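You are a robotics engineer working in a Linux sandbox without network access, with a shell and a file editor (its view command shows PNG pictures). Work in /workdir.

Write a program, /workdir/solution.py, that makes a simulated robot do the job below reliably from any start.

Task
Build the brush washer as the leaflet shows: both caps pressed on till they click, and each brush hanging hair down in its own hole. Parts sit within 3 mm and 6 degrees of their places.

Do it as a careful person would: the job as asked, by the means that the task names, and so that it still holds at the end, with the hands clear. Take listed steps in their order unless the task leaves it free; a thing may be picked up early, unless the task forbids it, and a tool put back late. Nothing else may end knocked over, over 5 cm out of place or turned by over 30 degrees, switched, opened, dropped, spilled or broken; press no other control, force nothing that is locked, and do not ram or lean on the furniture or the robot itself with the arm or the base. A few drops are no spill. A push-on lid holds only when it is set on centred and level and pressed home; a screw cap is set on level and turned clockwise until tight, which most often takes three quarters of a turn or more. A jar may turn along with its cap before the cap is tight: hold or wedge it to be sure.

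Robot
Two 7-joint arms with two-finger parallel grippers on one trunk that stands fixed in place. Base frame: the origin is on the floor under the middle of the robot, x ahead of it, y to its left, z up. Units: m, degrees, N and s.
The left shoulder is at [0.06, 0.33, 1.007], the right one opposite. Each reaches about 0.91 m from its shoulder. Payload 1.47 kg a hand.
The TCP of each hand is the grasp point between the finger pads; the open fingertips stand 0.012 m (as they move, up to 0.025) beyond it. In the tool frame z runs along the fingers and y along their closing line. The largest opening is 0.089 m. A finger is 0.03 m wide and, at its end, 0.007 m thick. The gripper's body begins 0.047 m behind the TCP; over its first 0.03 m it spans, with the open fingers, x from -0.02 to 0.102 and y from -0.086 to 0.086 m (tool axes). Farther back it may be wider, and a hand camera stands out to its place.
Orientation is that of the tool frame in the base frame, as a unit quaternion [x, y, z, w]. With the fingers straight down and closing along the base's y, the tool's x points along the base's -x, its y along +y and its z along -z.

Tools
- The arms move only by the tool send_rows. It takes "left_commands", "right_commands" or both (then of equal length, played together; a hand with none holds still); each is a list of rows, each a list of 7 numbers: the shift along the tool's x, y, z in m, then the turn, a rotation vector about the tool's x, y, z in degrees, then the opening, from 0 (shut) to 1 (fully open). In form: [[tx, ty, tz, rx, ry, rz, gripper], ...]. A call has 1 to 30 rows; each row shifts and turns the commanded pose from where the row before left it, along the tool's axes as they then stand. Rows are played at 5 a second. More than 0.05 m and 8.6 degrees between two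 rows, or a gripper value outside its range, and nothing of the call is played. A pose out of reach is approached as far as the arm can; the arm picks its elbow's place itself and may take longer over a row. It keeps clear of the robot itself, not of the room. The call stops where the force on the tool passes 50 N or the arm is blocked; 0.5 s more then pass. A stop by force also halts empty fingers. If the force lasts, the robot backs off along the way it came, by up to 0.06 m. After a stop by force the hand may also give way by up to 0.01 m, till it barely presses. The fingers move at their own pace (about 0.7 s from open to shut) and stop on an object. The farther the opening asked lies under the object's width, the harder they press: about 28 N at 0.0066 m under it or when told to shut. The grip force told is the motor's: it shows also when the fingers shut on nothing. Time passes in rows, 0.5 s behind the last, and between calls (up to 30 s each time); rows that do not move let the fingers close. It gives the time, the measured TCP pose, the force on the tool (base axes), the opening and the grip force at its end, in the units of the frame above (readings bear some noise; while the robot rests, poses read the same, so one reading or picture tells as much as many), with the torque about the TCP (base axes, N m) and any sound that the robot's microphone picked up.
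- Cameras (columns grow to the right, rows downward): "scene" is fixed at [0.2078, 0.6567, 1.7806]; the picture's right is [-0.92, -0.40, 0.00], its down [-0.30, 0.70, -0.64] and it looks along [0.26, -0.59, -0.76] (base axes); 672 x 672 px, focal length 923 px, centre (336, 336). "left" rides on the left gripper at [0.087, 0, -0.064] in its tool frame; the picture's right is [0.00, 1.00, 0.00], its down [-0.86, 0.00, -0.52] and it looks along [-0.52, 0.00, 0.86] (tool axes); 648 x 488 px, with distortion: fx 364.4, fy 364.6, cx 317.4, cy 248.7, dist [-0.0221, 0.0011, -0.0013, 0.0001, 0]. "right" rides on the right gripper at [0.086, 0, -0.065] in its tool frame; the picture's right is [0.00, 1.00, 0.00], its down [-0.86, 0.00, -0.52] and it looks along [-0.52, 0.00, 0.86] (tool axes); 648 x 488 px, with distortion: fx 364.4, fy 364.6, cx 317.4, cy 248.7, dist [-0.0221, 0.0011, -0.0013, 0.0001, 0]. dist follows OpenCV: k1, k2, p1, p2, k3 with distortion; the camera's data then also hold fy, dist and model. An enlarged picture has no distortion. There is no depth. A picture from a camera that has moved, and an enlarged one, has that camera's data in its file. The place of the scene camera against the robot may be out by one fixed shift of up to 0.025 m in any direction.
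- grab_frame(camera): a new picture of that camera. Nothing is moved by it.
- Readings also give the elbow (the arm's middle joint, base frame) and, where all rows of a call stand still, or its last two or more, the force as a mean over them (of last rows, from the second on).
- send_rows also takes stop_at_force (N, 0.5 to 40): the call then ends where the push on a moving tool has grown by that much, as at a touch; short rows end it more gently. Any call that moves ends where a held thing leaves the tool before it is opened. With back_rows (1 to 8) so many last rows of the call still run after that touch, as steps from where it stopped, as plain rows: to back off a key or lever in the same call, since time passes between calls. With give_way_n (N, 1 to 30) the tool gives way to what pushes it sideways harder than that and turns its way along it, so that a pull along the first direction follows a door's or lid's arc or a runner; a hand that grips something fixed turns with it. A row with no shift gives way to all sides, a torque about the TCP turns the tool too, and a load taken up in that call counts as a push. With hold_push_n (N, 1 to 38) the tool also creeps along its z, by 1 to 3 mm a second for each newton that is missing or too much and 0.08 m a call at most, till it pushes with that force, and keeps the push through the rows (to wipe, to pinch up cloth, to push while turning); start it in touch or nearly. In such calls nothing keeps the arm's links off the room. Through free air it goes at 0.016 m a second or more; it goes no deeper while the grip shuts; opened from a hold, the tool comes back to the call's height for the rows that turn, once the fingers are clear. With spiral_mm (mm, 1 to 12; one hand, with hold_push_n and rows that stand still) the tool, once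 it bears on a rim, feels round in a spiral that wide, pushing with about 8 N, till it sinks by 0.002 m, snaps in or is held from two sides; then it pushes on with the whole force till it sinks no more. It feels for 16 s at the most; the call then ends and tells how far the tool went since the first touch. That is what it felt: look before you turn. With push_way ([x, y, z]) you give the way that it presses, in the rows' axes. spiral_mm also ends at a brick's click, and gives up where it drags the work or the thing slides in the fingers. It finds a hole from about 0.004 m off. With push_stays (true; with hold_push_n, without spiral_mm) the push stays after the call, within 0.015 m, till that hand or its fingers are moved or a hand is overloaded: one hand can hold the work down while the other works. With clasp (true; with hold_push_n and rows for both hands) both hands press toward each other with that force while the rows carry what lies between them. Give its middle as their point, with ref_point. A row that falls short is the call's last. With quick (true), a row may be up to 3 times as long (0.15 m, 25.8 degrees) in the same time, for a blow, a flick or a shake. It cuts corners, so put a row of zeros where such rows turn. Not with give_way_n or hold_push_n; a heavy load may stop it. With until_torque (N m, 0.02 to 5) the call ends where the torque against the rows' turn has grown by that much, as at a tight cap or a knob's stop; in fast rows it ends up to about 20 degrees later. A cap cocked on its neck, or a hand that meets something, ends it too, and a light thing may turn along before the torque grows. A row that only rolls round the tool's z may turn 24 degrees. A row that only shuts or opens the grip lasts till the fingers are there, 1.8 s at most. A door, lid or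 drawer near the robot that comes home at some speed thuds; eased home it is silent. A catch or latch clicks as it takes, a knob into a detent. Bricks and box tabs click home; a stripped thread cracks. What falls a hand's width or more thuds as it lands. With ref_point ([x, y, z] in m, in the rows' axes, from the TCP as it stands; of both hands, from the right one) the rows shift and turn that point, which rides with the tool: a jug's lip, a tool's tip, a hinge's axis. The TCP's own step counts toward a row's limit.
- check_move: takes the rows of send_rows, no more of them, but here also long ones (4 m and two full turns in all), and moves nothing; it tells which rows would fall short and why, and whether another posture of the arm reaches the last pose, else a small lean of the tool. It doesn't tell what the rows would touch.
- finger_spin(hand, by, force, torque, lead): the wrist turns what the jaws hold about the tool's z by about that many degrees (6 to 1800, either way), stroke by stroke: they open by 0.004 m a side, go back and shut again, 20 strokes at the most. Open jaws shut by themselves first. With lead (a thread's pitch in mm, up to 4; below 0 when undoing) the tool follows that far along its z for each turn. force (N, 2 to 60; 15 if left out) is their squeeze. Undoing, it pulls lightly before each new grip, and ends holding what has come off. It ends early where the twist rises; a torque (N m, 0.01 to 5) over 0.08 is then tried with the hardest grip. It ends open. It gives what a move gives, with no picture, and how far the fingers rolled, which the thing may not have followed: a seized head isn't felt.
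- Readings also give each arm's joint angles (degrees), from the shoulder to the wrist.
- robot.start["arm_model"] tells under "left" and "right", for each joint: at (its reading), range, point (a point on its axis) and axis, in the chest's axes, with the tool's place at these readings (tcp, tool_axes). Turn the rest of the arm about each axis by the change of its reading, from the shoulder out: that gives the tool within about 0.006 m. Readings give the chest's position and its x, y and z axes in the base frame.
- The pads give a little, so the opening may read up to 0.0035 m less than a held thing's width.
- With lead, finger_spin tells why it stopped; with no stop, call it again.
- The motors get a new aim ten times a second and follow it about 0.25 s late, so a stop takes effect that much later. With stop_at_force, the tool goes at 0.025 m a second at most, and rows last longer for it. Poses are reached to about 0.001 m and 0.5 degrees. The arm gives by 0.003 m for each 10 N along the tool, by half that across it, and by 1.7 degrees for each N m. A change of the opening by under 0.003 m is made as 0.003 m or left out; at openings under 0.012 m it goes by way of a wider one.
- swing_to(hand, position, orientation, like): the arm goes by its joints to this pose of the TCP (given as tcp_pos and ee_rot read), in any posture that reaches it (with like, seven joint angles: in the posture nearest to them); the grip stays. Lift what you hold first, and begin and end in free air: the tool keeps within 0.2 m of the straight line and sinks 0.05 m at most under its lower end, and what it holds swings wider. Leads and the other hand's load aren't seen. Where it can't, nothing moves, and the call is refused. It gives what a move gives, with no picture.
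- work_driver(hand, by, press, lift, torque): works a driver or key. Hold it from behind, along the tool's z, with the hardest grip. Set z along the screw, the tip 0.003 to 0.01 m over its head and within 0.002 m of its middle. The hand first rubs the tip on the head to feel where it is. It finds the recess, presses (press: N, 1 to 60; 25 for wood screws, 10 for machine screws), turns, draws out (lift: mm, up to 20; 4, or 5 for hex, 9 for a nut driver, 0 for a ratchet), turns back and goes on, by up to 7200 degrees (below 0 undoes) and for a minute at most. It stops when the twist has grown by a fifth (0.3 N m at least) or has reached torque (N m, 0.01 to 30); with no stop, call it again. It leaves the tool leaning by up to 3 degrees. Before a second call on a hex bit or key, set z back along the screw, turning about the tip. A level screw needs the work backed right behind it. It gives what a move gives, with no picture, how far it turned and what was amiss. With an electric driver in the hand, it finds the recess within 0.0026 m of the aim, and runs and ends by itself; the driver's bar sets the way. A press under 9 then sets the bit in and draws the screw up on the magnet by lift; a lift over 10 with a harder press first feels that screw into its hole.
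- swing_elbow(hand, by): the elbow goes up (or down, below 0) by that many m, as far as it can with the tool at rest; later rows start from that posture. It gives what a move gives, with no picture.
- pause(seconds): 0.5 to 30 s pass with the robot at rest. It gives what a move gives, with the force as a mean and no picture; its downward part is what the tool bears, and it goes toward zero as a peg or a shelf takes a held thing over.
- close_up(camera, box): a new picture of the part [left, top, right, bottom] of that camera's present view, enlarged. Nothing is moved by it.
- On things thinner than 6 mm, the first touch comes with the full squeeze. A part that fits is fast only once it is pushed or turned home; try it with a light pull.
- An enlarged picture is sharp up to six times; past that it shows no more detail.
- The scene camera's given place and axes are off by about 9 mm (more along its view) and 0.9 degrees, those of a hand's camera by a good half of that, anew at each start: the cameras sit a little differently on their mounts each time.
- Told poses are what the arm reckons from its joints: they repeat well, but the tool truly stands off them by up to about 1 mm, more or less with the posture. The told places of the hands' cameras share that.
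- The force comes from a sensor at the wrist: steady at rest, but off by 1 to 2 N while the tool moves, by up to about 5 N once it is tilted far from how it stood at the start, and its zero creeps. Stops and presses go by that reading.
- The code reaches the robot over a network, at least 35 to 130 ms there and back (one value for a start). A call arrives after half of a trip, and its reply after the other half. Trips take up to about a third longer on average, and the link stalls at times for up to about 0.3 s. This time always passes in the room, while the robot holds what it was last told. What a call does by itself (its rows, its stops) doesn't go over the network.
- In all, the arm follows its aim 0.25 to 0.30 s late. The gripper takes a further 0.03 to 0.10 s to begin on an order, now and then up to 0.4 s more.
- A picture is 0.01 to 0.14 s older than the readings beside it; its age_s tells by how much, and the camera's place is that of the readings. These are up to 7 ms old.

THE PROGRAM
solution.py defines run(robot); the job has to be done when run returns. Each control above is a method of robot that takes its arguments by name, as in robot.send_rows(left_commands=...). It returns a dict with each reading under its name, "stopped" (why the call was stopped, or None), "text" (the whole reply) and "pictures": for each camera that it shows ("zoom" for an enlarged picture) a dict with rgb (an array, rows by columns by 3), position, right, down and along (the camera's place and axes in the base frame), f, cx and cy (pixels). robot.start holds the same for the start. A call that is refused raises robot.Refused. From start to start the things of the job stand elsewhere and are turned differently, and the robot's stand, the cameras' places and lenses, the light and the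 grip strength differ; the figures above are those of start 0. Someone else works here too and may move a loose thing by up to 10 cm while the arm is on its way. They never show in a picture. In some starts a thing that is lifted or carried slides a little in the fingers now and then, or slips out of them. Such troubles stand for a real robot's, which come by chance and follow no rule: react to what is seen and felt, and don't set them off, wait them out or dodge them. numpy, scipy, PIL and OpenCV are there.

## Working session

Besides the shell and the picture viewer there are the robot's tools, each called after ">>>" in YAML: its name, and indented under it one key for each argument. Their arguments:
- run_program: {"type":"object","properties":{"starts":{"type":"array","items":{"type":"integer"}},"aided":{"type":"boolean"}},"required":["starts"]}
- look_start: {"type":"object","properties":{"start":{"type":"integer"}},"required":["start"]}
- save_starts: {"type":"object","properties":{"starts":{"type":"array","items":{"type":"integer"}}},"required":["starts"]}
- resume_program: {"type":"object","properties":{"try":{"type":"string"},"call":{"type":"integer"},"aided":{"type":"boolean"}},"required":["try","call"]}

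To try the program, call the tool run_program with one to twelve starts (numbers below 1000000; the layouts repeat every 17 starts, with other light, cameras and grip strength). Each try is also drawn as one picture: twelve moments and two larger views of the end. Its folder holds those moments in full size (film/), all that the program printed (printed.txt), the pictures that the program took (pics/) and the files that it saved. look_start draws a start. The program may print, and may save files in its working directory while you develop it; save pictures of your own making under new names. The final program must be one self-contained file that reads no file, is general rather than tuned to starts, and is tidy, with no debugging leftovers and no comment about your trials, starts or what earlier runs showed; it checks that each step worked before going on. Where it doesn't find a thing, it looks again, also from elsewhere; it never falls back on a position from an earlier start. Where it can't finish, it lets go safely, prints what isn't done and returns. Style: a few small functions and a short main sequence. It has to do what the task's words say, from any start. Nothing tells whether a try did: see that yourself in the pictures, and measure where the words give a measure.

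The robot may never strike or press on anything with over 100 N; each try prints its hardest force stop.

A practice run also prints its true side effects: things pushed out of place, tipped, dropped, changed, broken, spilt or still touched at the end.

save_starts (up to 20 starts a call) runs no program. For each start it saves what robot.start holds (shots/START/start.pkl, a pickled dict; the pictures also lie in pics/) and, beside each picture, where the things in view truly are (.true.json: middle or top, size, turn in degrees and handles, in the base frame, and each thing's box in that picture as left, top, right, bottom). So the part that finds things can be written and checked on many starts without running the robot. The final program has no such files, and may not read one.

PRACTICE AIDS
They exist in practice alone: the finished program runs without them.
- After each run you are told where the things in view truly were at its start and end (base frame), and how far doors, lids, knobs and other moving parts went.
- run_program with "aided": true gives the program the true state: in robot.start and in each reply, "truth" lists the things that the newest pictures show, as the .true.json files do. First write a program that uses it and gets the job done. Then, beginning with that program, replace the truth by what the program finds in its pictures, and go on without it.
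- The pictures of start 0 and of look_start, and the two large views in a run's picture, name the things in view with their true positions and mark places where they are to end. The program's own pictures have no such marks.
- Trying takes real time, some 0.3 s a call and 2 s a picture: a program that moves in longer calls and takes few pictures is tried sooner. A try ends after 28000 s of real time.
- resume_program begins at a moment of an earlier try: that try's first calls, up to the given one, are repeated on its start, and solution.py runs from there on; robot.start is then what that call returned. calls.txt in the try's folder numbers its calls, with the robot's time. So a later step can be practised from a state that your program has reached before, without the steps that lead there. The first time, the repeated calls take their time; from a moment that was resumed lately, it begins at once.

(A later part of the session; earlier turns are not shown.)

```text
14.6 go left [0.523  0.2961 1.0299] F [0.3, -0.8, 0.3] T [0.11, 0.08, 0.06] w 0.0889 0.1 q [-110, 43, 126, 137, -58, 51, 45] []   err [ 0.   0.1 -0.1] deg [-0.14 -0.1   0.08]
17.4 go left [0.4198 0.4494 1.1002] F [0.1, -0.7, 0.0] T [0.09, 0.02, 0.05] w 0.0889 0.1 q [-131, 70, 138, 138, -52, 74, 22] []   err [-0.2 -0.6  0.2] deg [-0.14 -0.21  0.08]
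19.6 go right [ 0.5005 -0.1501  1.1502] F [0.1, -0.7, 0.1] T [0.06, 0.01, 0.04] w 0.0889 0.0 q [-99, 29, 140, 116, -42, 67, 52] []   err [ 0.5 -0.1  0.2] deg [-0.16  0.15 -0.28]
22.1 go right [ 0.5231 -0.1834  1.0296] F [0.1, -0.1, -0.1] T [0.0, 0.02, 0.02] w 0.0889 0.0 q [-102, 28, 130, 133, -50, 47, 56] []   err [ 0.1  0.6 -0.4] deg [-0.22  0.04 -0.06]
26.3 go right [ 0.4207 -0.4489  1.0998] F [0.3, -0.2, -0.4] T [0.02, 0.01, 0.03] w 0.0889 0.1 q [-130, 71, 138, 138, -53, 74, 23] []   err [ 0.7  1.1 -0.2] deg [-0.22  0.04 -0.06]

start 8: the program ran to its end; ended at 30 s after 16 calls; force stops 0; side effects: none; picture: runs/012_start8/film.png
truly, at the start (base frame, m): washer base middle [0.665, -0.148, 0.774], turned -92.0 degrees; rinsing pot middle [0.593, 0.198, 0.792], turned -86.0 degrees; pot sieve middle [0.599, 0.108, 0.801], turned -86.0 degrees; washer post middle [0.683, 0.209, 0.845], turned -86.0 degrees; washer post middle [0.687, 0.149, 0.845], turned -86.0 degrees; brush rail middle [0.715, -0.423, 0.769], turned -91.0 degrees; orange brush middle [0.624, -0.423, 0.778], turned -2.0 degrees; teal brush middle [0.668, -0.424, 0.778], turned -2.0 degrees; pink brush middle [0.58, -0.422, 0.778], turned -2.0 degrees; post cap middle [0.693, 0.059, 0.772], turned -86.0 degrees; post cap middle [0.638, 0.055, 0.772], turned -86.0 degrees
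truly, at the end (base frame, m): washer base middle [0.665, -0.148, 0.774], turned -92.0 degrees; rinsing pot middle [0.593, 0.198, 0.792], turned -86.0 degrees; pot sieve middle [0.599, 0.108, 0.801], turned -86.0 degrees; washer post middle [0.683, 0.209, 0.845], turned -86.0 degrees; washer post middle [0.687, 0.149, 0.845], turned -86.0 degrees; brush rail middle [0.715, -0.423, 0.769], turned -91.0 degrees; orange brush middle [0.624, -0.423, 0.778], turned -2.0 degrees; teal brush middle [0.668, -0.424, 0.778], turned -2.0 degrees; pink brush middle [0.58, -0.422, 0.778], turned -2.0 degrees; post cap middle [0.693, 0.059, 0.772], turned -86.0 degrees; post cap middle [0.638, 0.055, 0.772], turned -86.0 degrees; hanging part tray middle [0.649, -0.422, 0.768], turned -91.0 degrees
truly, parts that move: brush drawer slides from 0 (shut) to 300 (open) mm: 0 at the start, 0 to 0 on the way, 0 at the end
swing 4.2 [-126.2, 73.9, 137.9, 137.3, -55.4, 78.2, 25.1] [-0.0708, 0.569, 1.1261] None
swing 8.9 [-126.2, 73.9, 137.7, 137.1, -55.1, 78.1, 24.7] [-0.0719, -0.5689, 1.126] None
11.9 go left [0.5005 0.1507 1.1499] F [0.2, -0.1, -0.3] T [0.02, 0.02, -0.04] w 0.0888 0.0 q [-99, 29, 140, 117, -42, 66, 52] []   err [ 0.5  0.7 -0.1] deg [0.05 0.15 0.25]
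14.8 go left [0.6047 0.0923 1.0296] F [0.1, -0.2, -0.2] T [0.02, 0.0, -0.04] w 0.0888 0.1 q [-93, -8, 118, 113, -10, 36, 33] []   err [-0.3  0.3 -0.4] deg [ 0.03  0.26 -0.11]
19.6 go left [0.4211 0.4492 1.0994] F [0.2, -0.2, -0.1] T [0.04, 0.02, -0.03] w 0.0888 0.0 q [-131, 69, 138, 138, -51, 73, 22] []   err [ 1.1 -0.8 -0.6] deg [-0.08  0.15 -0.14]
22.6 go right [ 0.4999 -0.1512  1.1499] F [1.4, -0.3, -0.2] T [0.02, 0.19, 0.07] w 0.0888 0.0 q [-99, 30, 140, 117, -42, 66, 52] []   err [-0.1 -1.2 -0.1] deg [-0.14 -0.1   0.08]
26.7 go right [ 0.6045 -0.3879  1.03  ] F [1.4, -0.2, 0.4] T [0.0, 0.22, 0.08] w 0.0888 0.2 q [-100, 38, 105, 122, -54, 45, 29] []   err [-0.5  0.1  0. ] deg [-0.14 -0.1   0.08]
29.8 go right [ 0.4197 -0.4496  1.1006] F [1.3, -0.6, -0.4] T [0.04, 0.17, 0.09] w 0.0888 0.1 q [-135, 67, 139, 138, -48, 70, 20] []   err [-0.3  0.4  0.6] deg [-0.14 -0.21  0.08]

start 9: the program ran to its end; ended at 24 s after 16 calls; force stops 0; side effects: none; picture: runs/012_start9/film.png
truly, at the start (base frame, m): washer base middle [0.697, 0.005, 0.774], turned -89.0 degrees; rinsing pot middle [0.667, 0.359, 0.792], turned -92.0 degrees; pot sieve middle [0.663, 0.269, 0.801], turned -92.0 degrees; washer post middle [0.757, 0.361, 0.845], turned -92.0 degrees; washer post middle [0.755, 0.301, 0.845], turned -92.0 degrees; brush rail middle [0.761, -0.258, 0.769], turned -85.0 degrees; orange brush middle [0.671, -0.269, 0.778], turned 5.0 degrees; teal brush middle [0.715, -0.265, 0.778], turned 5.0 degrees; pink brush middle [0.627, -0.273, 0.778], turned 5.0 degrees; post cap middle [0.751, 0.211, 0.772], turned -92.0 degrees; post cap middle [0.696, 0.213, 0.772], turned -92.0 degrees; blank sheet middle [0.68, -0.51, 0.76], its own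 corners [[0.599, -0.433, 0.761], [0.611, -0.598, 0.761], [0.761, -0.587, 0.761], [0.749, -0.422, 0.761]], 100% lying open
truly, at the end (base frame, m): washer base middle [0.697, 0.005, 0.774], turned -89.0 degrees; rinsing pot middle [0.667, 0.359, 0.792], turned -92.0 degrees; pot sieve middle [0.663, 0.269, 0.801], turned -92.0 degrees; washer post middle [0.757, 0.361, 0.845], turned -92.0 degrees; washer post middle [0.755, 0.301, 0.845], turned -92.0 degrees; brush rail middle [0.761, -0.258, 0.769], turned -85.0 degrees; orange brush middle [0.671, -0.269, 0.778], turned 5.0 degrees; teal brush middle [0.715, -0.265, 0.778], turned 5.0 degrees; pink brush middle [0.627, -0.273, 0.778], turned 5.0 degrees; post cap middle [0.751, 0.211, 0.772], turned -92.0 degrees; post cap middle [0.696, 0.213, 0.772], turned -92.0 degrees; blank sheet middle [0.68, -0.51, 0.76], its own corners [[0.599, -0.433, 0.761], [0.611, -0.598, 0.761], [0.761, -0.587, 0.761], [0.749, -0.422, 0.761]], 100% lying open
truly, parts that move: brush drawer slides from 0 (shut) to 300 (open) mm: 0 at the start, 0 to 0 on the way, 0 at the end
swing 3.8 [-126.1, 74.1, 137.7, 137.4, -55.7, 78.0, 25.1] [-0.0709, 0.5701, 1.1249] None
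swing 7.5 [-126.1, 74.0, 137.8, 137.2, -55.4, 78.2, 24.8] [-0.0709, -0.5699, 1.125] None
9.7 go left [0.5006 0.1501 1.1502] F [1.0, 0.7, 0.4] T [-0.06, 0.13, -0.04] w 0.0889 0.1 q [-99, 29, 141, 117, -42, 66, 52] []   err [0.6 0.1 0.2] deg [ 0.08 -0.1   0.14]
12.5 go left [0.6369 0.2442 1.0304] F [1.1, -0.2, 0.5] T [0.01, 0.17, 0.0] w 0.0889 0.0 q [-76, 13, 89, 117, -32, 36, 32] []   err [-0.1 -0.8  0.4] deg [ 0.14  0.04 -0.08]
15.8 go left [0.4206 0.449  1.1004] F [0.6, 0.1, -0.5] T [-0.01, 0.07, 0.0] w 0.0889 0.1 q [-136, 66, 139, 139, -47, 68, 19] []   err [ 0.6 -1.   0.4] deg [ 0.   -0.21  0.  ]
17.9 go right [ 0.5004 -0.1498  1.1498] F [0.1, -0.4, -1.0] T [0.1, -0.1, 0.03] w 0.0889 0.0 q [-99, 29, 140, 116, -42, 67, 52] []   err [ 0.4  0.2 -0.2] deg [0.   0.15 0.  ]
20.8 go right [ 0.6371 -0.2356  1.0297] F [0.1, 0.0, -1.1] T [0.06, -0.11, 0.02] w 0.0889 0.1 q [-72, 12, 86, 116, -30, 36, 31] []   err [ 0.1 -0.6 -0.3] deg [-0.03  0.26  0.11]
24.1 go right [ 0.4206 -0.4504  1.101 ] F [-0.2, -0.3, -1.4] T [0.1, -0.15, 0.03] w 0.0889 0.0 q [-136, 66, 139, 138, -47, 69, 18] []   err [ 0.6 -0.4  1. ] deg [-0.03 -0.1   0.11]

start 10: the program ran to its end; ended at 29 s after 16 calls; force stops 0; side effects: none; picture: runs/012_start10/film.png
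truly, at the start (base frame, m): washer base middle [0.566, -0.031, 0.774], turned -95.0 degrees; rinsing pot middle [0.575, 0.295, 0.792], turned -90.0 degrees; pot sieve middle [0.575, 0.205, 0.801], turned -90.0 degrees; washer post middle [0.665, 0.3, 0.845], turned -90.0 degrees; washer post middle [0.665, 0.24, 0.845], turned -90.0 degrees; brush rail middle [0.676, -0.31, 0.769], turned -90.0 degrees; orange brush middle [0.585, -0.312, 0.778], turned 0.0 degrees; teal brush middle [0.629, -0.312, 0.778], turned 0.0 degrees; pink brush middle [0.541, -0.312, 0.778], turned 0.0 degrees; post cap middle [0.665, 0.15, 0.772], turned -90.0 degrees; post cap middle [0.61, 0.15, 0.772], turned -90.0 degrees; hanging part tray middle [0.61, -0.31, 0.768], turned -90.0 degrees; washer part tray middle [0.61, 0.23, 0.77], turned -90.0 degrees
truly, at the end (base frame, m): washer base middle [0.566, -0.031, 0.774], turned -95.0 degrees; rinsing pot middle [0.575, 0.295, 0.792], turned -90.0 degrees; pot sieve middle [0.575, 0.205, 0.801], turned -90.0 degrees; washer post middle [0.665, 0.3, 0.845], turned -90.0 degrees; washer post middle [0.665, 0.24, 0.845], turned -90.0 degrees; brush rail middle [0.676, -0.31, 0.769], turned -90.0 degrees; orange brush middle [0.585, -0.312, 0.778], turned 0.0 degrees; teal brush middle [0.629, -0.312, 0.778], turned 0.0 degrees; pink brush middle [0.541, -0.312, 0.778], turned 0.0 degrees; post cap middle [0.665, 0.15, 0.772], turned -90.0 degrees; post cap middle [0.61, 0.15, 0.772], turned -90.0 degrees; blank sheet middle [0.58, -0.56, 0.76], its own corners [[0.499, -0.483, 0.761], [0.511, -0.648, 0.761], [0.66, -0.637, 0.761], [0.649, -0.473, 0.761]], 100% lying open; hanging part tray middle [0.61, -0.31, 0.768], turned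 -90.0 degrees; washer part tray middle [0.61, 0.23, 0.77], turned -90.0 degrees
truly, parts that move: brush drawer slides from 0 (shut) to 300 (open) mm: 0 at the start, 0 to 0 on the way, 0 at the end
swing 5.7 [-126.2, 73.8, 137.7, 137.2, -55.4, 77.9, 24.8] [-0.0708, 0.5689, 1.126] None
swing 11.0 [-126.2, 74.0, 137.7, 137.3, -55.4, 78.0, 25.1] [-0.072, -0.5699, 1.1252] None
13.3 go left [0.5003 0.1498 1.1508] F [0.1, -0.2, 0.0] T [0.03, 0.01, 0.02] w 0.0887 0.1 q [-99, 29, 140, 116, -42, 67, 52] []   err [ 0.3 -0.2  0.8] deg [0.11 0.26 0.03]
16.1 go left [0.506  0.2094 1.0298] F [-0.1, -0.1, 0.0] T [0.02, -0.02, 0.01] w 0.0887 0.0 q [-106, 35, 132, 137, -54, 50, 55] []   err [ 0.   0.4 -0.2] deg [ 0.14  0.15 -0.08]
19.6 go left [0.4194 0.45   1.1003] F [0.5, -0.5, -0.1] T [0.05, 0.05, 0.04] w 0.0887 0.0 q [-129, 72, 138, 138, -53, 75, 23] []   err [-0.6  0.   0.3] deg [ 0.03  0.04 -0.11]
21.8 go right [ 0.5009 -0.15    1.15  ] F [0.9, -0.8, 0.2] T [0.1, 0.12, 0.05] w 0.0887 0.0 q [-99, 29, 140, 116, -42, 66, 52] []   err [0.9 0.  0. ] deg [ 0.03  0.04 -0.11]
24.7 go right [ 0.5064 -0.2711  1.0294] F [0.4, -1.2, 0.3] T [0.16, 0.09, 0.09] w 0.0887 0.1 q [-110, 44, 129, 139, -57, 52, 49] []   err [ 0.4 -0.1 -0.6] deg [0.11 0.04 0.03]
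28.6 go right [ 0.4205 -0.4494  1.0999] F [0.4, -0.8, -0.1] T [0.1, 0.04, 0.05] w 0.0887 0.1 q [-130, 70, 138, 138, -52, 74, 23] []   err [ 0.5  0.6 -0.1] deg [ 0.14  0.04 -0.08]

start 12: the program ran to its end; ended at 27 s after 16 calls; force stops 0; side effects: none; picture: runs/012_start12/film.png
truly, at the start (base frame, m): washer base middle [0.626, -0.142, 0.774], turned -89.0 degrees; rinsing pot middle [0.61, 0.19, 0.792], turned -87.0 degrees; pot sieve middle [0.614, 0.1, 0.801], turned -87.0 degrees; washer post middle [0.7, 0.199, 0.845], turned -87.0 degrees; washer post middle [0.703, 0.139, 0.845], turned -87.0 degrees; brush rail middle [0.714, -0.442, 0.769], turned -95.0 degrees; orange brush middle [0.623, -0.436, 0.778], turned -5.0 degrees; teal brush middle [0.667, -0.44, 0.778], turned -5.0 degrees; pink brush middle [0.58, -0.432, 0.778], turned -5.0 degrees; post cap middle [0.706, 0.049, 0.772], turned -87.0 degrees; post cap middle [0.651, 0.047, 0.772], turned -87.0 degrees; hanging part tray middle [0.648, -0.436, 0.768], turned -95.0 degrees; blank sheet middle [0.63, -0.66, 0.76], its own corners [[0.549, -0.583, 0.761], [0.561, -0.748, 0.761], [0.711, -0.737, 0.761], [0.699, -0.572, 0.761]], 100% lying open
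truly, at the end (base frame, m): washer base middle [0.626, -0.142, 0.774], turned -89.0 degrees; rinsing pot middle [0.61, 0.19, 0.792], turned -87.0 degrees; pot sieve middle [0.614, 0.1, 0.801], turned -87.0 degrees; washer post middle [0.7, 0.199, 0.845], turned -87.0 degrees; washer post middle [0.703, 0.139, 0.845], turned -87.0 degrees; brush rail middle [0.714, -0.442, 0.769], turned -95.0 degrees; orange brush middle [0.623, -0.436, 0.778], turned -5.0 degrees; teal brush middle [0.667, -0.44, 0.778], turned -5.0 degrees; pink brush middle [0.58, -0.432, 0.778], turned -5.0 degrees; post cap middle [0.706, 0.049, 0.772], turned -87.0 degrees; post cap middle [0.651, 0.047, 0.772], turned -87.0 degrees; hanging part tray middle [0.648, -0.436, 0.768], turned -95.0 degrees
truly, parts that move: brush drawer slides from 0 (shut) to 300 (open) mm: 0 at the start, 0 to 0 on the way, 0 at the end
swing 3.6 [-126.1, 74.2, 137.8, 137.4, -55.6, 78.0, 24.8] [-0.072, 0.5699, 1.1241] None
swing 8.0 [-126.1, 74.0, 137.5, 137.2, -55.3, 78.0, 24.7] [-0.0709, -0.5698, 1.125] None
10.2 go left [0.5013 0.1504 1.1503] F [-0.3, 0.5, -0.2] T [-0.05, -0.08, -0.03] w 0.0889 0.2 q [-98, 30, 140, 116, -43, 67, 52] []   err [1.3 0.4 0.3] deg [-0.03  0.04  0.11]
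12.8 go left [0.5662 0.0973 1.03  ] F [-0.6, -0.1, -0.5] T [0.01, -0.12, 0.0] w 0.0889 0.1 q [-89, 6, 119, 120, -32, 39, 49] []   err [ 0.2 -0.7  0. ] deg [-0.11  0.04 -0.03]
17.2 go left [0.4205 0.4495 1.1002] F [-0.3, 0.1, -0.2] T [-0.01, -0.05, -0.01] w 0.0889 0.0 q [-130, 71, 138, 138, -52, 74, 23] []   err [ 0.5 -0.5  0.2] deg [-0.11 -0.1  -0.03]
19.4 go right [ 0.5005 -0.1501  1.1498] F [0.8, -0.9, -1.2] T [0.09, -0.01, 0.02] w 0.0889 0.0 q [-99, 29, 140, 117, -42, 66, 52] []   err [ 0.5 -0.1 -0.2] deg [0.11 0.15 0.03]
23.2 go right [ 0.5664 -0.3816  1.0302] F [0.5, -0.4, -1.1] T [0.05, -0.01, 0.0] w 0.0889 0.0 q [-108, 44, 114, 129, -58, 49, 33] []   err [0.4 0.4 0.2] deg [-0.08  0.04 -0.14]
26.7 go right [ 0.4211 -0.4491  1.1002] F [0.4, -0.4, -1.4] T [0.05, -0.05, -0.01] w 0.0889 0.0 q [-133, 68, 138, 138, -50, 72, 21] []   err [1.1 0.9 0.2] deg [-0.08  0.04 -0.14]

start 13: the program ran to its end; ended at 27 s after 16 calls; force stops 0; side effects: none; picture: runs/012_start13/film.png
truly, at the start (base frame, m): washer base middle [0.526, -0.035, 0.774], turned -96.0 degrees; rinsing pot middle [0.516, 0.307, 0.792], turned -90.0 degrees; pot sieve middle [0.515, 0.217, 0.801], turned -90.0 degrees; washer post middle [0.607, 0.311, 0.845], turned -90.0 degrees; washer post middle [0.606, 0.251, 0.845], turned -90.0 degrees; brush rail middle [0.607, -0.316, 0.769], turned -86.0 degrees; orange brush middle [0.517, -0.324, 0.778], turned 4.0 degrees; teal brush middle [0.561, -0.321, 0.778], turned 4.0 degrees; pink brush middle [0.473, -0.326, 0.778], turned 4.0 degrees; post cap middle [0.605, 0.161, 0.772], turned -90.0 degrees; post cap middle [0.55, 0.162, 0.772], turned -90.0 degrees; washer part tray middle [0.551, 0.242, 0.77],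 turned -90.0 degrees; hanging part tray middle [0.541, -0.32, 0.768], turned -86.0 degrees; washer leaflet middle [0.765, -0.005, 0.893], turned -90.0 degrees; blank sheet middle [0.53, -0.56, 0.76], its own corners [[0.449, -0.483, 0.761], [0.461, -0.648, 0.761], [0.61, -0.637, 0.761], [0.599, -0.473, 0.761]], 100% lying open; brush drawer middle [0.596, 0.04, 0.648], slid to 0.0 (shut 0.0, open 0.3)
truly, at the end (base frame, m): washer base middle [0.526, -0.035, 0.774], turned -96.0 degrees; rinsing pot middle [0.516, 0.307, 0.792], turned -90.0 degrees; pot sieve middle [0.515, 0.217, 0.801], turned -90.0 degrees; washer post middle [0.607, 0.311, 0.845], turned -90.0 degrees; washer post middle [0.606, 0.251, 0.845], turned -90.0 degrees; brush rail middle [0.607, -0.316, 0.769], turned -86.0 degrees; orange brush middle [0.517, -0.324, 0.778], turned 4.0 degrees; teal brush middle [0.561, -0.321, 0.778], turned 4.0 degrees; pink brush middle [0.473, -0.326, 0.778], turned 4.0 degrees; post cap middle [0.605, 0.161, 0.772], turned -90.0 degrees; post cap middle [0.55, 0.162, 0.772], turned -90.0 degrees; blank sheet middle [0.53, -0.56, 0.76], its own corners [[0.449, -0.483, 0.761], [0.461, -0.648, 0.761], [0.61, -0.637, 0.761], [0.599, -0.473, 0.761]], 100% lying open; hanging part tray middle [0.541, -0.32, 0.768], turned -86.0 degrees; washer part tray middle [0.551, 0.242, 0.77], turned -90.0 degrees
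truly, parts that move: brush drawer slides from 0 (shut) to 300 (open) mm: 0 at the start, 0 to 0 on the way, 0 at the end
swing 4.9 [-126.3, 73.6, 137.7, 137.2, -55.3, 77.8, 24.9] [-0.0719, 0.5691, 1.127] None
swing 9.9 [-126.2, 73.8, 137.8, 137.1, -55.3, 78.0, 24.8] [-0.072, -0.5692, 1.1261] None
12.1 go left [0.5002 0.1502 1.1501] F [-0.4, 0.9, -0.1] T [-0.09, -0.08, -0.04] w 0.0887 0.0 q [-99, 29, 140, 116, -42, 66, 52] []   err [0.2 0.2 0.1] deg [0.05 0.15 0.25]
14.6 go left [0.466  0.2046 1.0298] F [-0.9, 0.4, -0.3] T [-0.05, -0.13, -0.01] w 0.0887 0.0 q [-108, 42, 139, 142, -55, 54, 59] []   err [ 0.  -0.4 -0.2] deg [-0.03  0.04  0.11]
18.4 go left [0.4198 0.4492 1.1009] F [-0.4, 0.2, 0.0] T [-0.02, -0.05, -0.01] w 0.0887 0.0 q [-128, 72, 138, 137, -54, 77, 24] []   err [-0.2 -0.8  0.9] deg [0.   0.04 0.  ]
20.6 go right [ 0.5001 -0.1498  1.1505] F [0.4, -0.4, 0.2] T [0.05, 0.05, 0.02] w 0.0887 0.0 q [-99, 29, 140, 116, -42, 67, 52] []   err [0.1 0.2 0.5] deg [-0.08  0.04 -0.14]
23.4 go right [ 0.4657 -0.2753  1.03  ] F [0.5, -0.2, -0.2] T [0.03, 0.05, 0.01] w 0.0887 0.0 q [-114, 52, 136, 145, -58, 57, 51] []   err [-0.3 -0.3  0. ] deg [ 0.  -0.1  0. ]
26.9 go right [ 0.421  -0.4493  1.0995] F [0.6, 0.2, -0.6] T [-0.02, 0.04, -0.01] w 0.0887 0.1 q [-128, 72, 138, 138, -54, 76, 24] []   err [ 1.   0.7 -0.5] deg [-0.14 -0.1   0.08]
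```

```bash
cd /workdir; ls; ls dev dev/src; cat dev/src/a_geo.py dev/src/b_parts.py dev/src/c_see.py
```

```text
dev
out
pics
runs
shots
solution.py
start0
dev:
dims.py
e1.py
e2.py
e3.py
e4.py
e5.py
e6.py
e7.py
lib0.py
mont.py
src
t1.py
t2.py
truth.py
vis.py

dev/src:
a_geo.py
b_parts.py
c_see.py
"""Builds the brush washer: pot, sieve, posts, rail, caps and brushes, in the leaflet's order.

Every part is a small solid model. Its pose is found by fitting the model's edges to pictures of the
hand cameras: where it lies, how it sits in the fingers, and where it has to go.
"""
from dataclasses import dataclass, replace
from itertools import product

import cv2
import numpy as np
from scipy.spatial.transform import Rotation

MM = 0.001
UP = np.array([0.0, 0.0, 1.0])
TABLE = 0.76


# ---------------------------------------------------------------- poses (4 x 4, metres, degrees)

def pose(place=(0, 0, 0), axes=np.eye(3)):
    result = np.eye(4)
    result[:3, :3], result[:3, 3] = axes, place
    return result


def turn(*vector):
    return Rotation.from_rotvec(vector, degrees=True).as_matrix()


def angles(axes):
    return Rotation.from_matrix(axes[:3, :3]).as_rotvec(degrees=True)


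def put(frame, points):
    return np.asarray(points) @ frame[:3, :3].T + frame[:3, 3]


def moved(frame, shift=(0, 0, 0), rotation=(0, 0, 0), pivot=None):
    """The frame turned about a pivot and then shifted, both along the base's axes."""
    pivot = frame[:3, 3] if pivot is None else pivot
    return pose(pivot + shift, turn(*rotation)) @ pose(-pivot) @ frame


def unit(vectors):
    return vectors / (np.linalg.norm(vectors, axis=-1, keepdims=True) + 1e-12)


inverse = np.linalg.inv
length = np.linalg.norm


# ---------------------------------------------------------------- solid models (given in mm)

def drum(z0, z1, r0, r1=None, x=0, y=0):
    return x, y, z0, z1, r0, r0 if r1 is None else r1, 0, 0


def slab(z0, z1, half_x, half_y, x=0, y=0, corner=0):
    return x, y, z0, z1, corner, corner, half_x - corner, half_y - corner


def lathe(*profile, x=0, y=0):
    """Drums along a profile of (height, radius) pairs."""
    return [drum(a[0], b[0], a[1], b[1], x, y) for a, b in zip(profile, profile[1:]) if b[0] > a[0]]


def rim(block, share, spacing):
    """Points and tangents round a block, at a share of its height."""
    x, y, z0, z1, r0, r1, half_x, half_y = block
    radius, parts = r0 + share * (r1 - r0), []
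    for quarter in range(4):
        axes = turn(0, 0, 90 * quarter)[:2, :2]
        a, b = (half_x, half_y) if quarter % 2 == 0 else (half_y, half_x)
        side = spread(2 * b, spacing) * 2 * b - b
        arc = spread(radius * np.pi / 2, spacing) * np.pi / 2
        out = np.column_stack([np.cos(np.r_[0 * side, arc]), np.sin(np.r_[0 * side, arc])])
        centre = np.column_stack([np.full(len(out), a), np.r_[side, b + 0 * arc]])
        parts.append(np.hstack([(centre + radius * out) @ axes.T + (x, y), out[:, ::-1] * (-1, 1) @ axes.T]))
    flat = np.vstack(parts)
    return np.insert(flat, (2, 4), (z0 + share * (z1 - z0), 0), axis=1)


def flanks(block, eye, spacing):
    """Points and tangents on the two lines where a drum's side turns away from the eye."""
    x, y, z0, z1, r0, r1, half_x, half_y = block
    away = np.hypot(eye[0] - x, eye[1] - y)
    radius = r0 + (r1 - r0) * (eye[2] - z0) / (z1 - z0)
    lines = [np.empty((0, 6))]
    for sign in (1, -1) if half_x == half_y == 0 and abs(radius) < away else ():
        angle = np.arctan2(eye[1] - y, eye[0] - x) + sign * np.arccos(radius / away)
        low, high = (np.array([x + r * np.cos(angle), y + r * np.sin(angle), z]) for r, z in ((r0, z0), (r1, z1)))
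        along, sight = high - low, unit(eye - low)
        points = low + spread(length(np.cross(along, sight)), spacing)[:, None] * along
        lines.append(np.hstack([points, np.broadcast_to(unit(along), points.shape)]))
    return np.vstack(lines)


def spread(size, spacing):
    count = int(round(size / spacing))
    return (np.arange(count) + 0.5) / max(count, 1)


class Shape:
    """Drums and slabs, with others cut out of them."""

    def __init__(self, solids, holes=()):
        self.blocks, self.solids = np.array([*solids, *holes], float) * MM, len(solids)

    def distance(self, points):
        """About the distance to the surface, below zero inside."""
        x, y, z0, z1, r0, r1, half_x, half_y = self.blocks.T.astype(np.float32)
        px, py, pz = np.moveaxis(np.asarray(points, np.float32)[..., None], -2, 0)
        u, v = abs(px - x) - half_x, abs(py - y) - half_y
        flat = np.hypot(np.maximum(u, 0), np.maximum(v, 0)) + np.minimum(np.maximum(u, v), 0)
        radius = r0 + (r1 - r0) * np.clip((pz - z0) / (z1 - z0), 0, 1)
        each = np.maximum(flat - radius, np.maximum(z0 - pz, pz - z1))
        return np.maximum(each[..., :self.solids].min(-1), -each[..., self.solids:].min(-1, initial=1))

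    def edges(self, eye, spacing):
        """Points and tangents of all creases and of the outline seen from the eye."""
        rims = np.vstack([rim(block, share, spacing) for block in self.blocks for share in (0, 1)])
        rims = rims[np.unique(rims[:, :3].round(5), axis=0, return_index=True)[1]]
        bend = self.distance(rims[:, :3] + 0.4 * MM * UP) + self.distance(rims[:, :3] - 0.4 * MM * UP)
        lines = np.vstack([rims[abs(bend) > 0.12 * MM], *(flanks(block, eye, spacing) for block in self.blocks)])
        lines = lines[abs(self.distance(lines[:, :3])) < 0.1 * MM]
        return lines[:, :3], lines[:, 3:]


@dataclass(eq=False)
class Body:
    shape: Shape
    pose: np.ndarray = None

    def distance(self, points):
        return self.shape.distance(put(inverse(self.pose), points))


def both(make):
    return [block for side in (-1, 1) for block in make(95 * side)]


BASE = Shape([slab(4.4, 10.4, 119.9, 67.9, corner=3), drum(12, 17.5, 33.7, y=-30), slab(12, 18, 74.8, 20.9, y=36),
              *both(lambda x: [drum(12, 27.3, 12.35, x=x, y=36)])],
             [drum(12, 17.5, 30.3, y=-30), slab(12, 18, 72.1, 18.2, y=36),
              *both(lambda x: [drum(12, 27.3, 5.2, x=x, y=36)])])
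POT = Shape(lathe((0, 27.5), (1.5, 29), (56, 29)), lathe((4, 26), (55, 26), (56, 27.5)))
SIEVE = Shape([drum(10, 12, 24.3), drum(12, 59, 2), *lathe((59, 7.9), (72, 7.9), (74, 6))],
              [drum(10, 12, 2.8, x=13.5 * np.cos(a), y=13.5 * np.sin(a)) for a in np.arange(6) * np.pi / 3])
POST = Shape(lathe((0, 3.5), (1.5, 5), (14, 5), (14, 7), (138.5, 7), (139, 6.6), (139, 4), (157.5, 4), (159, 2.5)))
RAIL = Shape([slab(0, 10, 108, 15)],
             [drum(0, 10, 7.12, x=x) for x in (-48, 0, 48)] + both(lambda x: [drum(0, 10, 4.63, x=x)]))
CAP = Shape(lathe((0, 10), (13, 10), (16, 7)), lathe((0, 5.25), (1, 4.25), (13, 4.25)))
BRUSH = Shape(lathe((0, 0.4), (10, 3.2), (19, 4.4), (26, 3.9), (26, 4.2), (59, 5), (59, 5.3), (66, 5.9), (110, 5.9),
                    (110, 10.3), (115, 10.3), (115, 5.9), (160, 5.9), (172, 4.3), (174, 0.5)))


# ---------------------------------------------------------------- seeing

class View:
    """An undistorted picture and the pose of the camera that took it."""

    def __init__(self, picture, camera):
        self.camera, self.focal = camera, picture["f"]
        self.centre = np.array([picture["cx"], picture["cy"]])
        self.shade = np.log(cv2.GaussianBlur(picture["rgb"].astype(np.float32), (0, 0), 0.8) + 10)
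        self.size = np.array(self.shade.shape[1::-1])
        self.grain = np.median(length(np.diff(self.shade, axis=1), axis=2))

    @property
    def eye(self):
        return self.camera[:3, 3]

    def depth(self, points):
        return (points - self.eye) @ self.camera[:3, 2]

    def pixels(self, points):
        local = (points - self.eye) @ self.camera[:3, :3]
        return local[..., :2] / np.maximum(local[..., 2:], 0.01) * self.focal + self.centre

    def shows(self, points, border=4):
        pixels = self.pixels(points)
        return ((pixels > border) & (pixels < self.size - border)).all(-1)

    def sample(self, pixels):
        grid = pixels.astype(np.float32).reshape(len(pixels), -1, 2)
        found = cv2.remap(self.shade, grid, None, cv2.INTER_LINEAR, borderMode=cv2.BORDER_REPLICATE)
        return found.reshape(*pixels.shape[:-1], 3)


def in_sight(points, eye, bodies):
    """Which points are hidden from the eye by none of the bodies."""
    seen = np.ones(len(points), bool)
    rays = points[:, None] + unit(eye - points)[:, None] * np.geomspace(0.6 * MM, 0.25, 56)[:, None]
    for body in bodies:
        seen[seen] = body.distance(rays[seen]).min(-1, initial=1) > -0.12 * MM
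    return seen


def outline(body, view, others, spacing=7):
    """The body's edge points and tangents that the view shows, so many pixels apart, in its own frame."""
    step = spacing * length(body.pose[:3, 3] - view.eye) / view.focal
    points, tangents = body.shape.edges(put(inverse(body.pose), view.eye), step)
    keep = view.shows(put(body.pose, points))
    keep[keep] = in_sight(put(body.pose, points[keep]), view.eye, [body, *others])
    return points[keep], tangents[keep]


def match(view, points, tangents, reach):
    """For each edge point: its normal across the line of sight, the gap (m) to the picture's edge, a weight."""
    pixels = view.pixels(points)
    along = unit(view.pixels(points + tangents * 1e-4) - pixels)
    across = along[:, ::-1] * (1, -1)
    steps = np.arange(-np.ceil(reach) - 2, np.ceil(reach) + 3)
    grid = (pixels[:, None, None] + across[:, None, None] * steps[:, None, None]
            + along[:, None, None] * np.arange(-2, 3)[:, None])
    profile = view.sample(grid).mean(2)
    slope = length(profile[:, 2:] - profile[:, :-2], axis=2) / 2
    before, here, after, steps = slope[:, :-2], slope[:, 1:-1], slope[:, 2:], steps[2:-2]
    strength = np.where((here >= before) & (here > after), here ** 2 / (here ** 2 + (3 * view.grain + 0.01) ** 2), 0)
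    offsets = steps + 0.5 * (after - before) / np.maximum(2 * here - before - after, 1e-6)
    merit = strength * np.exp(-2 * np.minimum(offsets / reach, 3) ** 2)
    best = np.arange(len(points)), merit.argmax(1)
    normals = unit(np.cross(tangents, points - view.eye))
    pixels_per_metre = ((view.pixels(points + normals * 1e-4) - pixels) * across).sum(1) / 1e-4
    return normals, np.clip(offsets[best], -reach - 1, reach + 1) / pixels_per_metre, merit[best]


def fit(body, view, others, slack, pivot=None, reaches=(8, 6, 4, 3, 3, 2, 2)):
    """Shifts and turns the body (slack: mm and degrees along the base's axes) onto the picture's edges.

    Returns the share of its edges that the picture then shows."""
    slack = np.r_[np.array(slack[:3]) * MM, np.radians(slack[3:])] + 1e-7
    anchor = np.zeros(3) if pivot is None else put(inverse(body.pose), pivot)
    total, weights = np.zeros(6), np.zeros(1)
    own_points, own_tangents = outline(body, view, others)
    for reach in reaches if len(own_points) > 8 else ():
        points, pivot = put(body.pose, own_points), put(body.pose, anchor)
        normals, gaps, weights = match(view, points, own_tangents @ body.pose[:3, :3].T, reach)
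        rows = np.hstack([normals, np.cross(points - pivot, normals)])
        noise = np.hypot(0.5 * view.depth(points) / view.focal, 0.1 * MM)
        weighted = rows.T * weights / noise ** 2 * 30 / len(points)
        step = np.linalg.solve(weighted @ rows + np.diag(slack ** -2), weighted @ gaps - total / slack ** 2)
        body.pose, total = moved(body.pose, step[:3], np.degrees(step[3:]), pivot), total + step
    return weights.mean()
```

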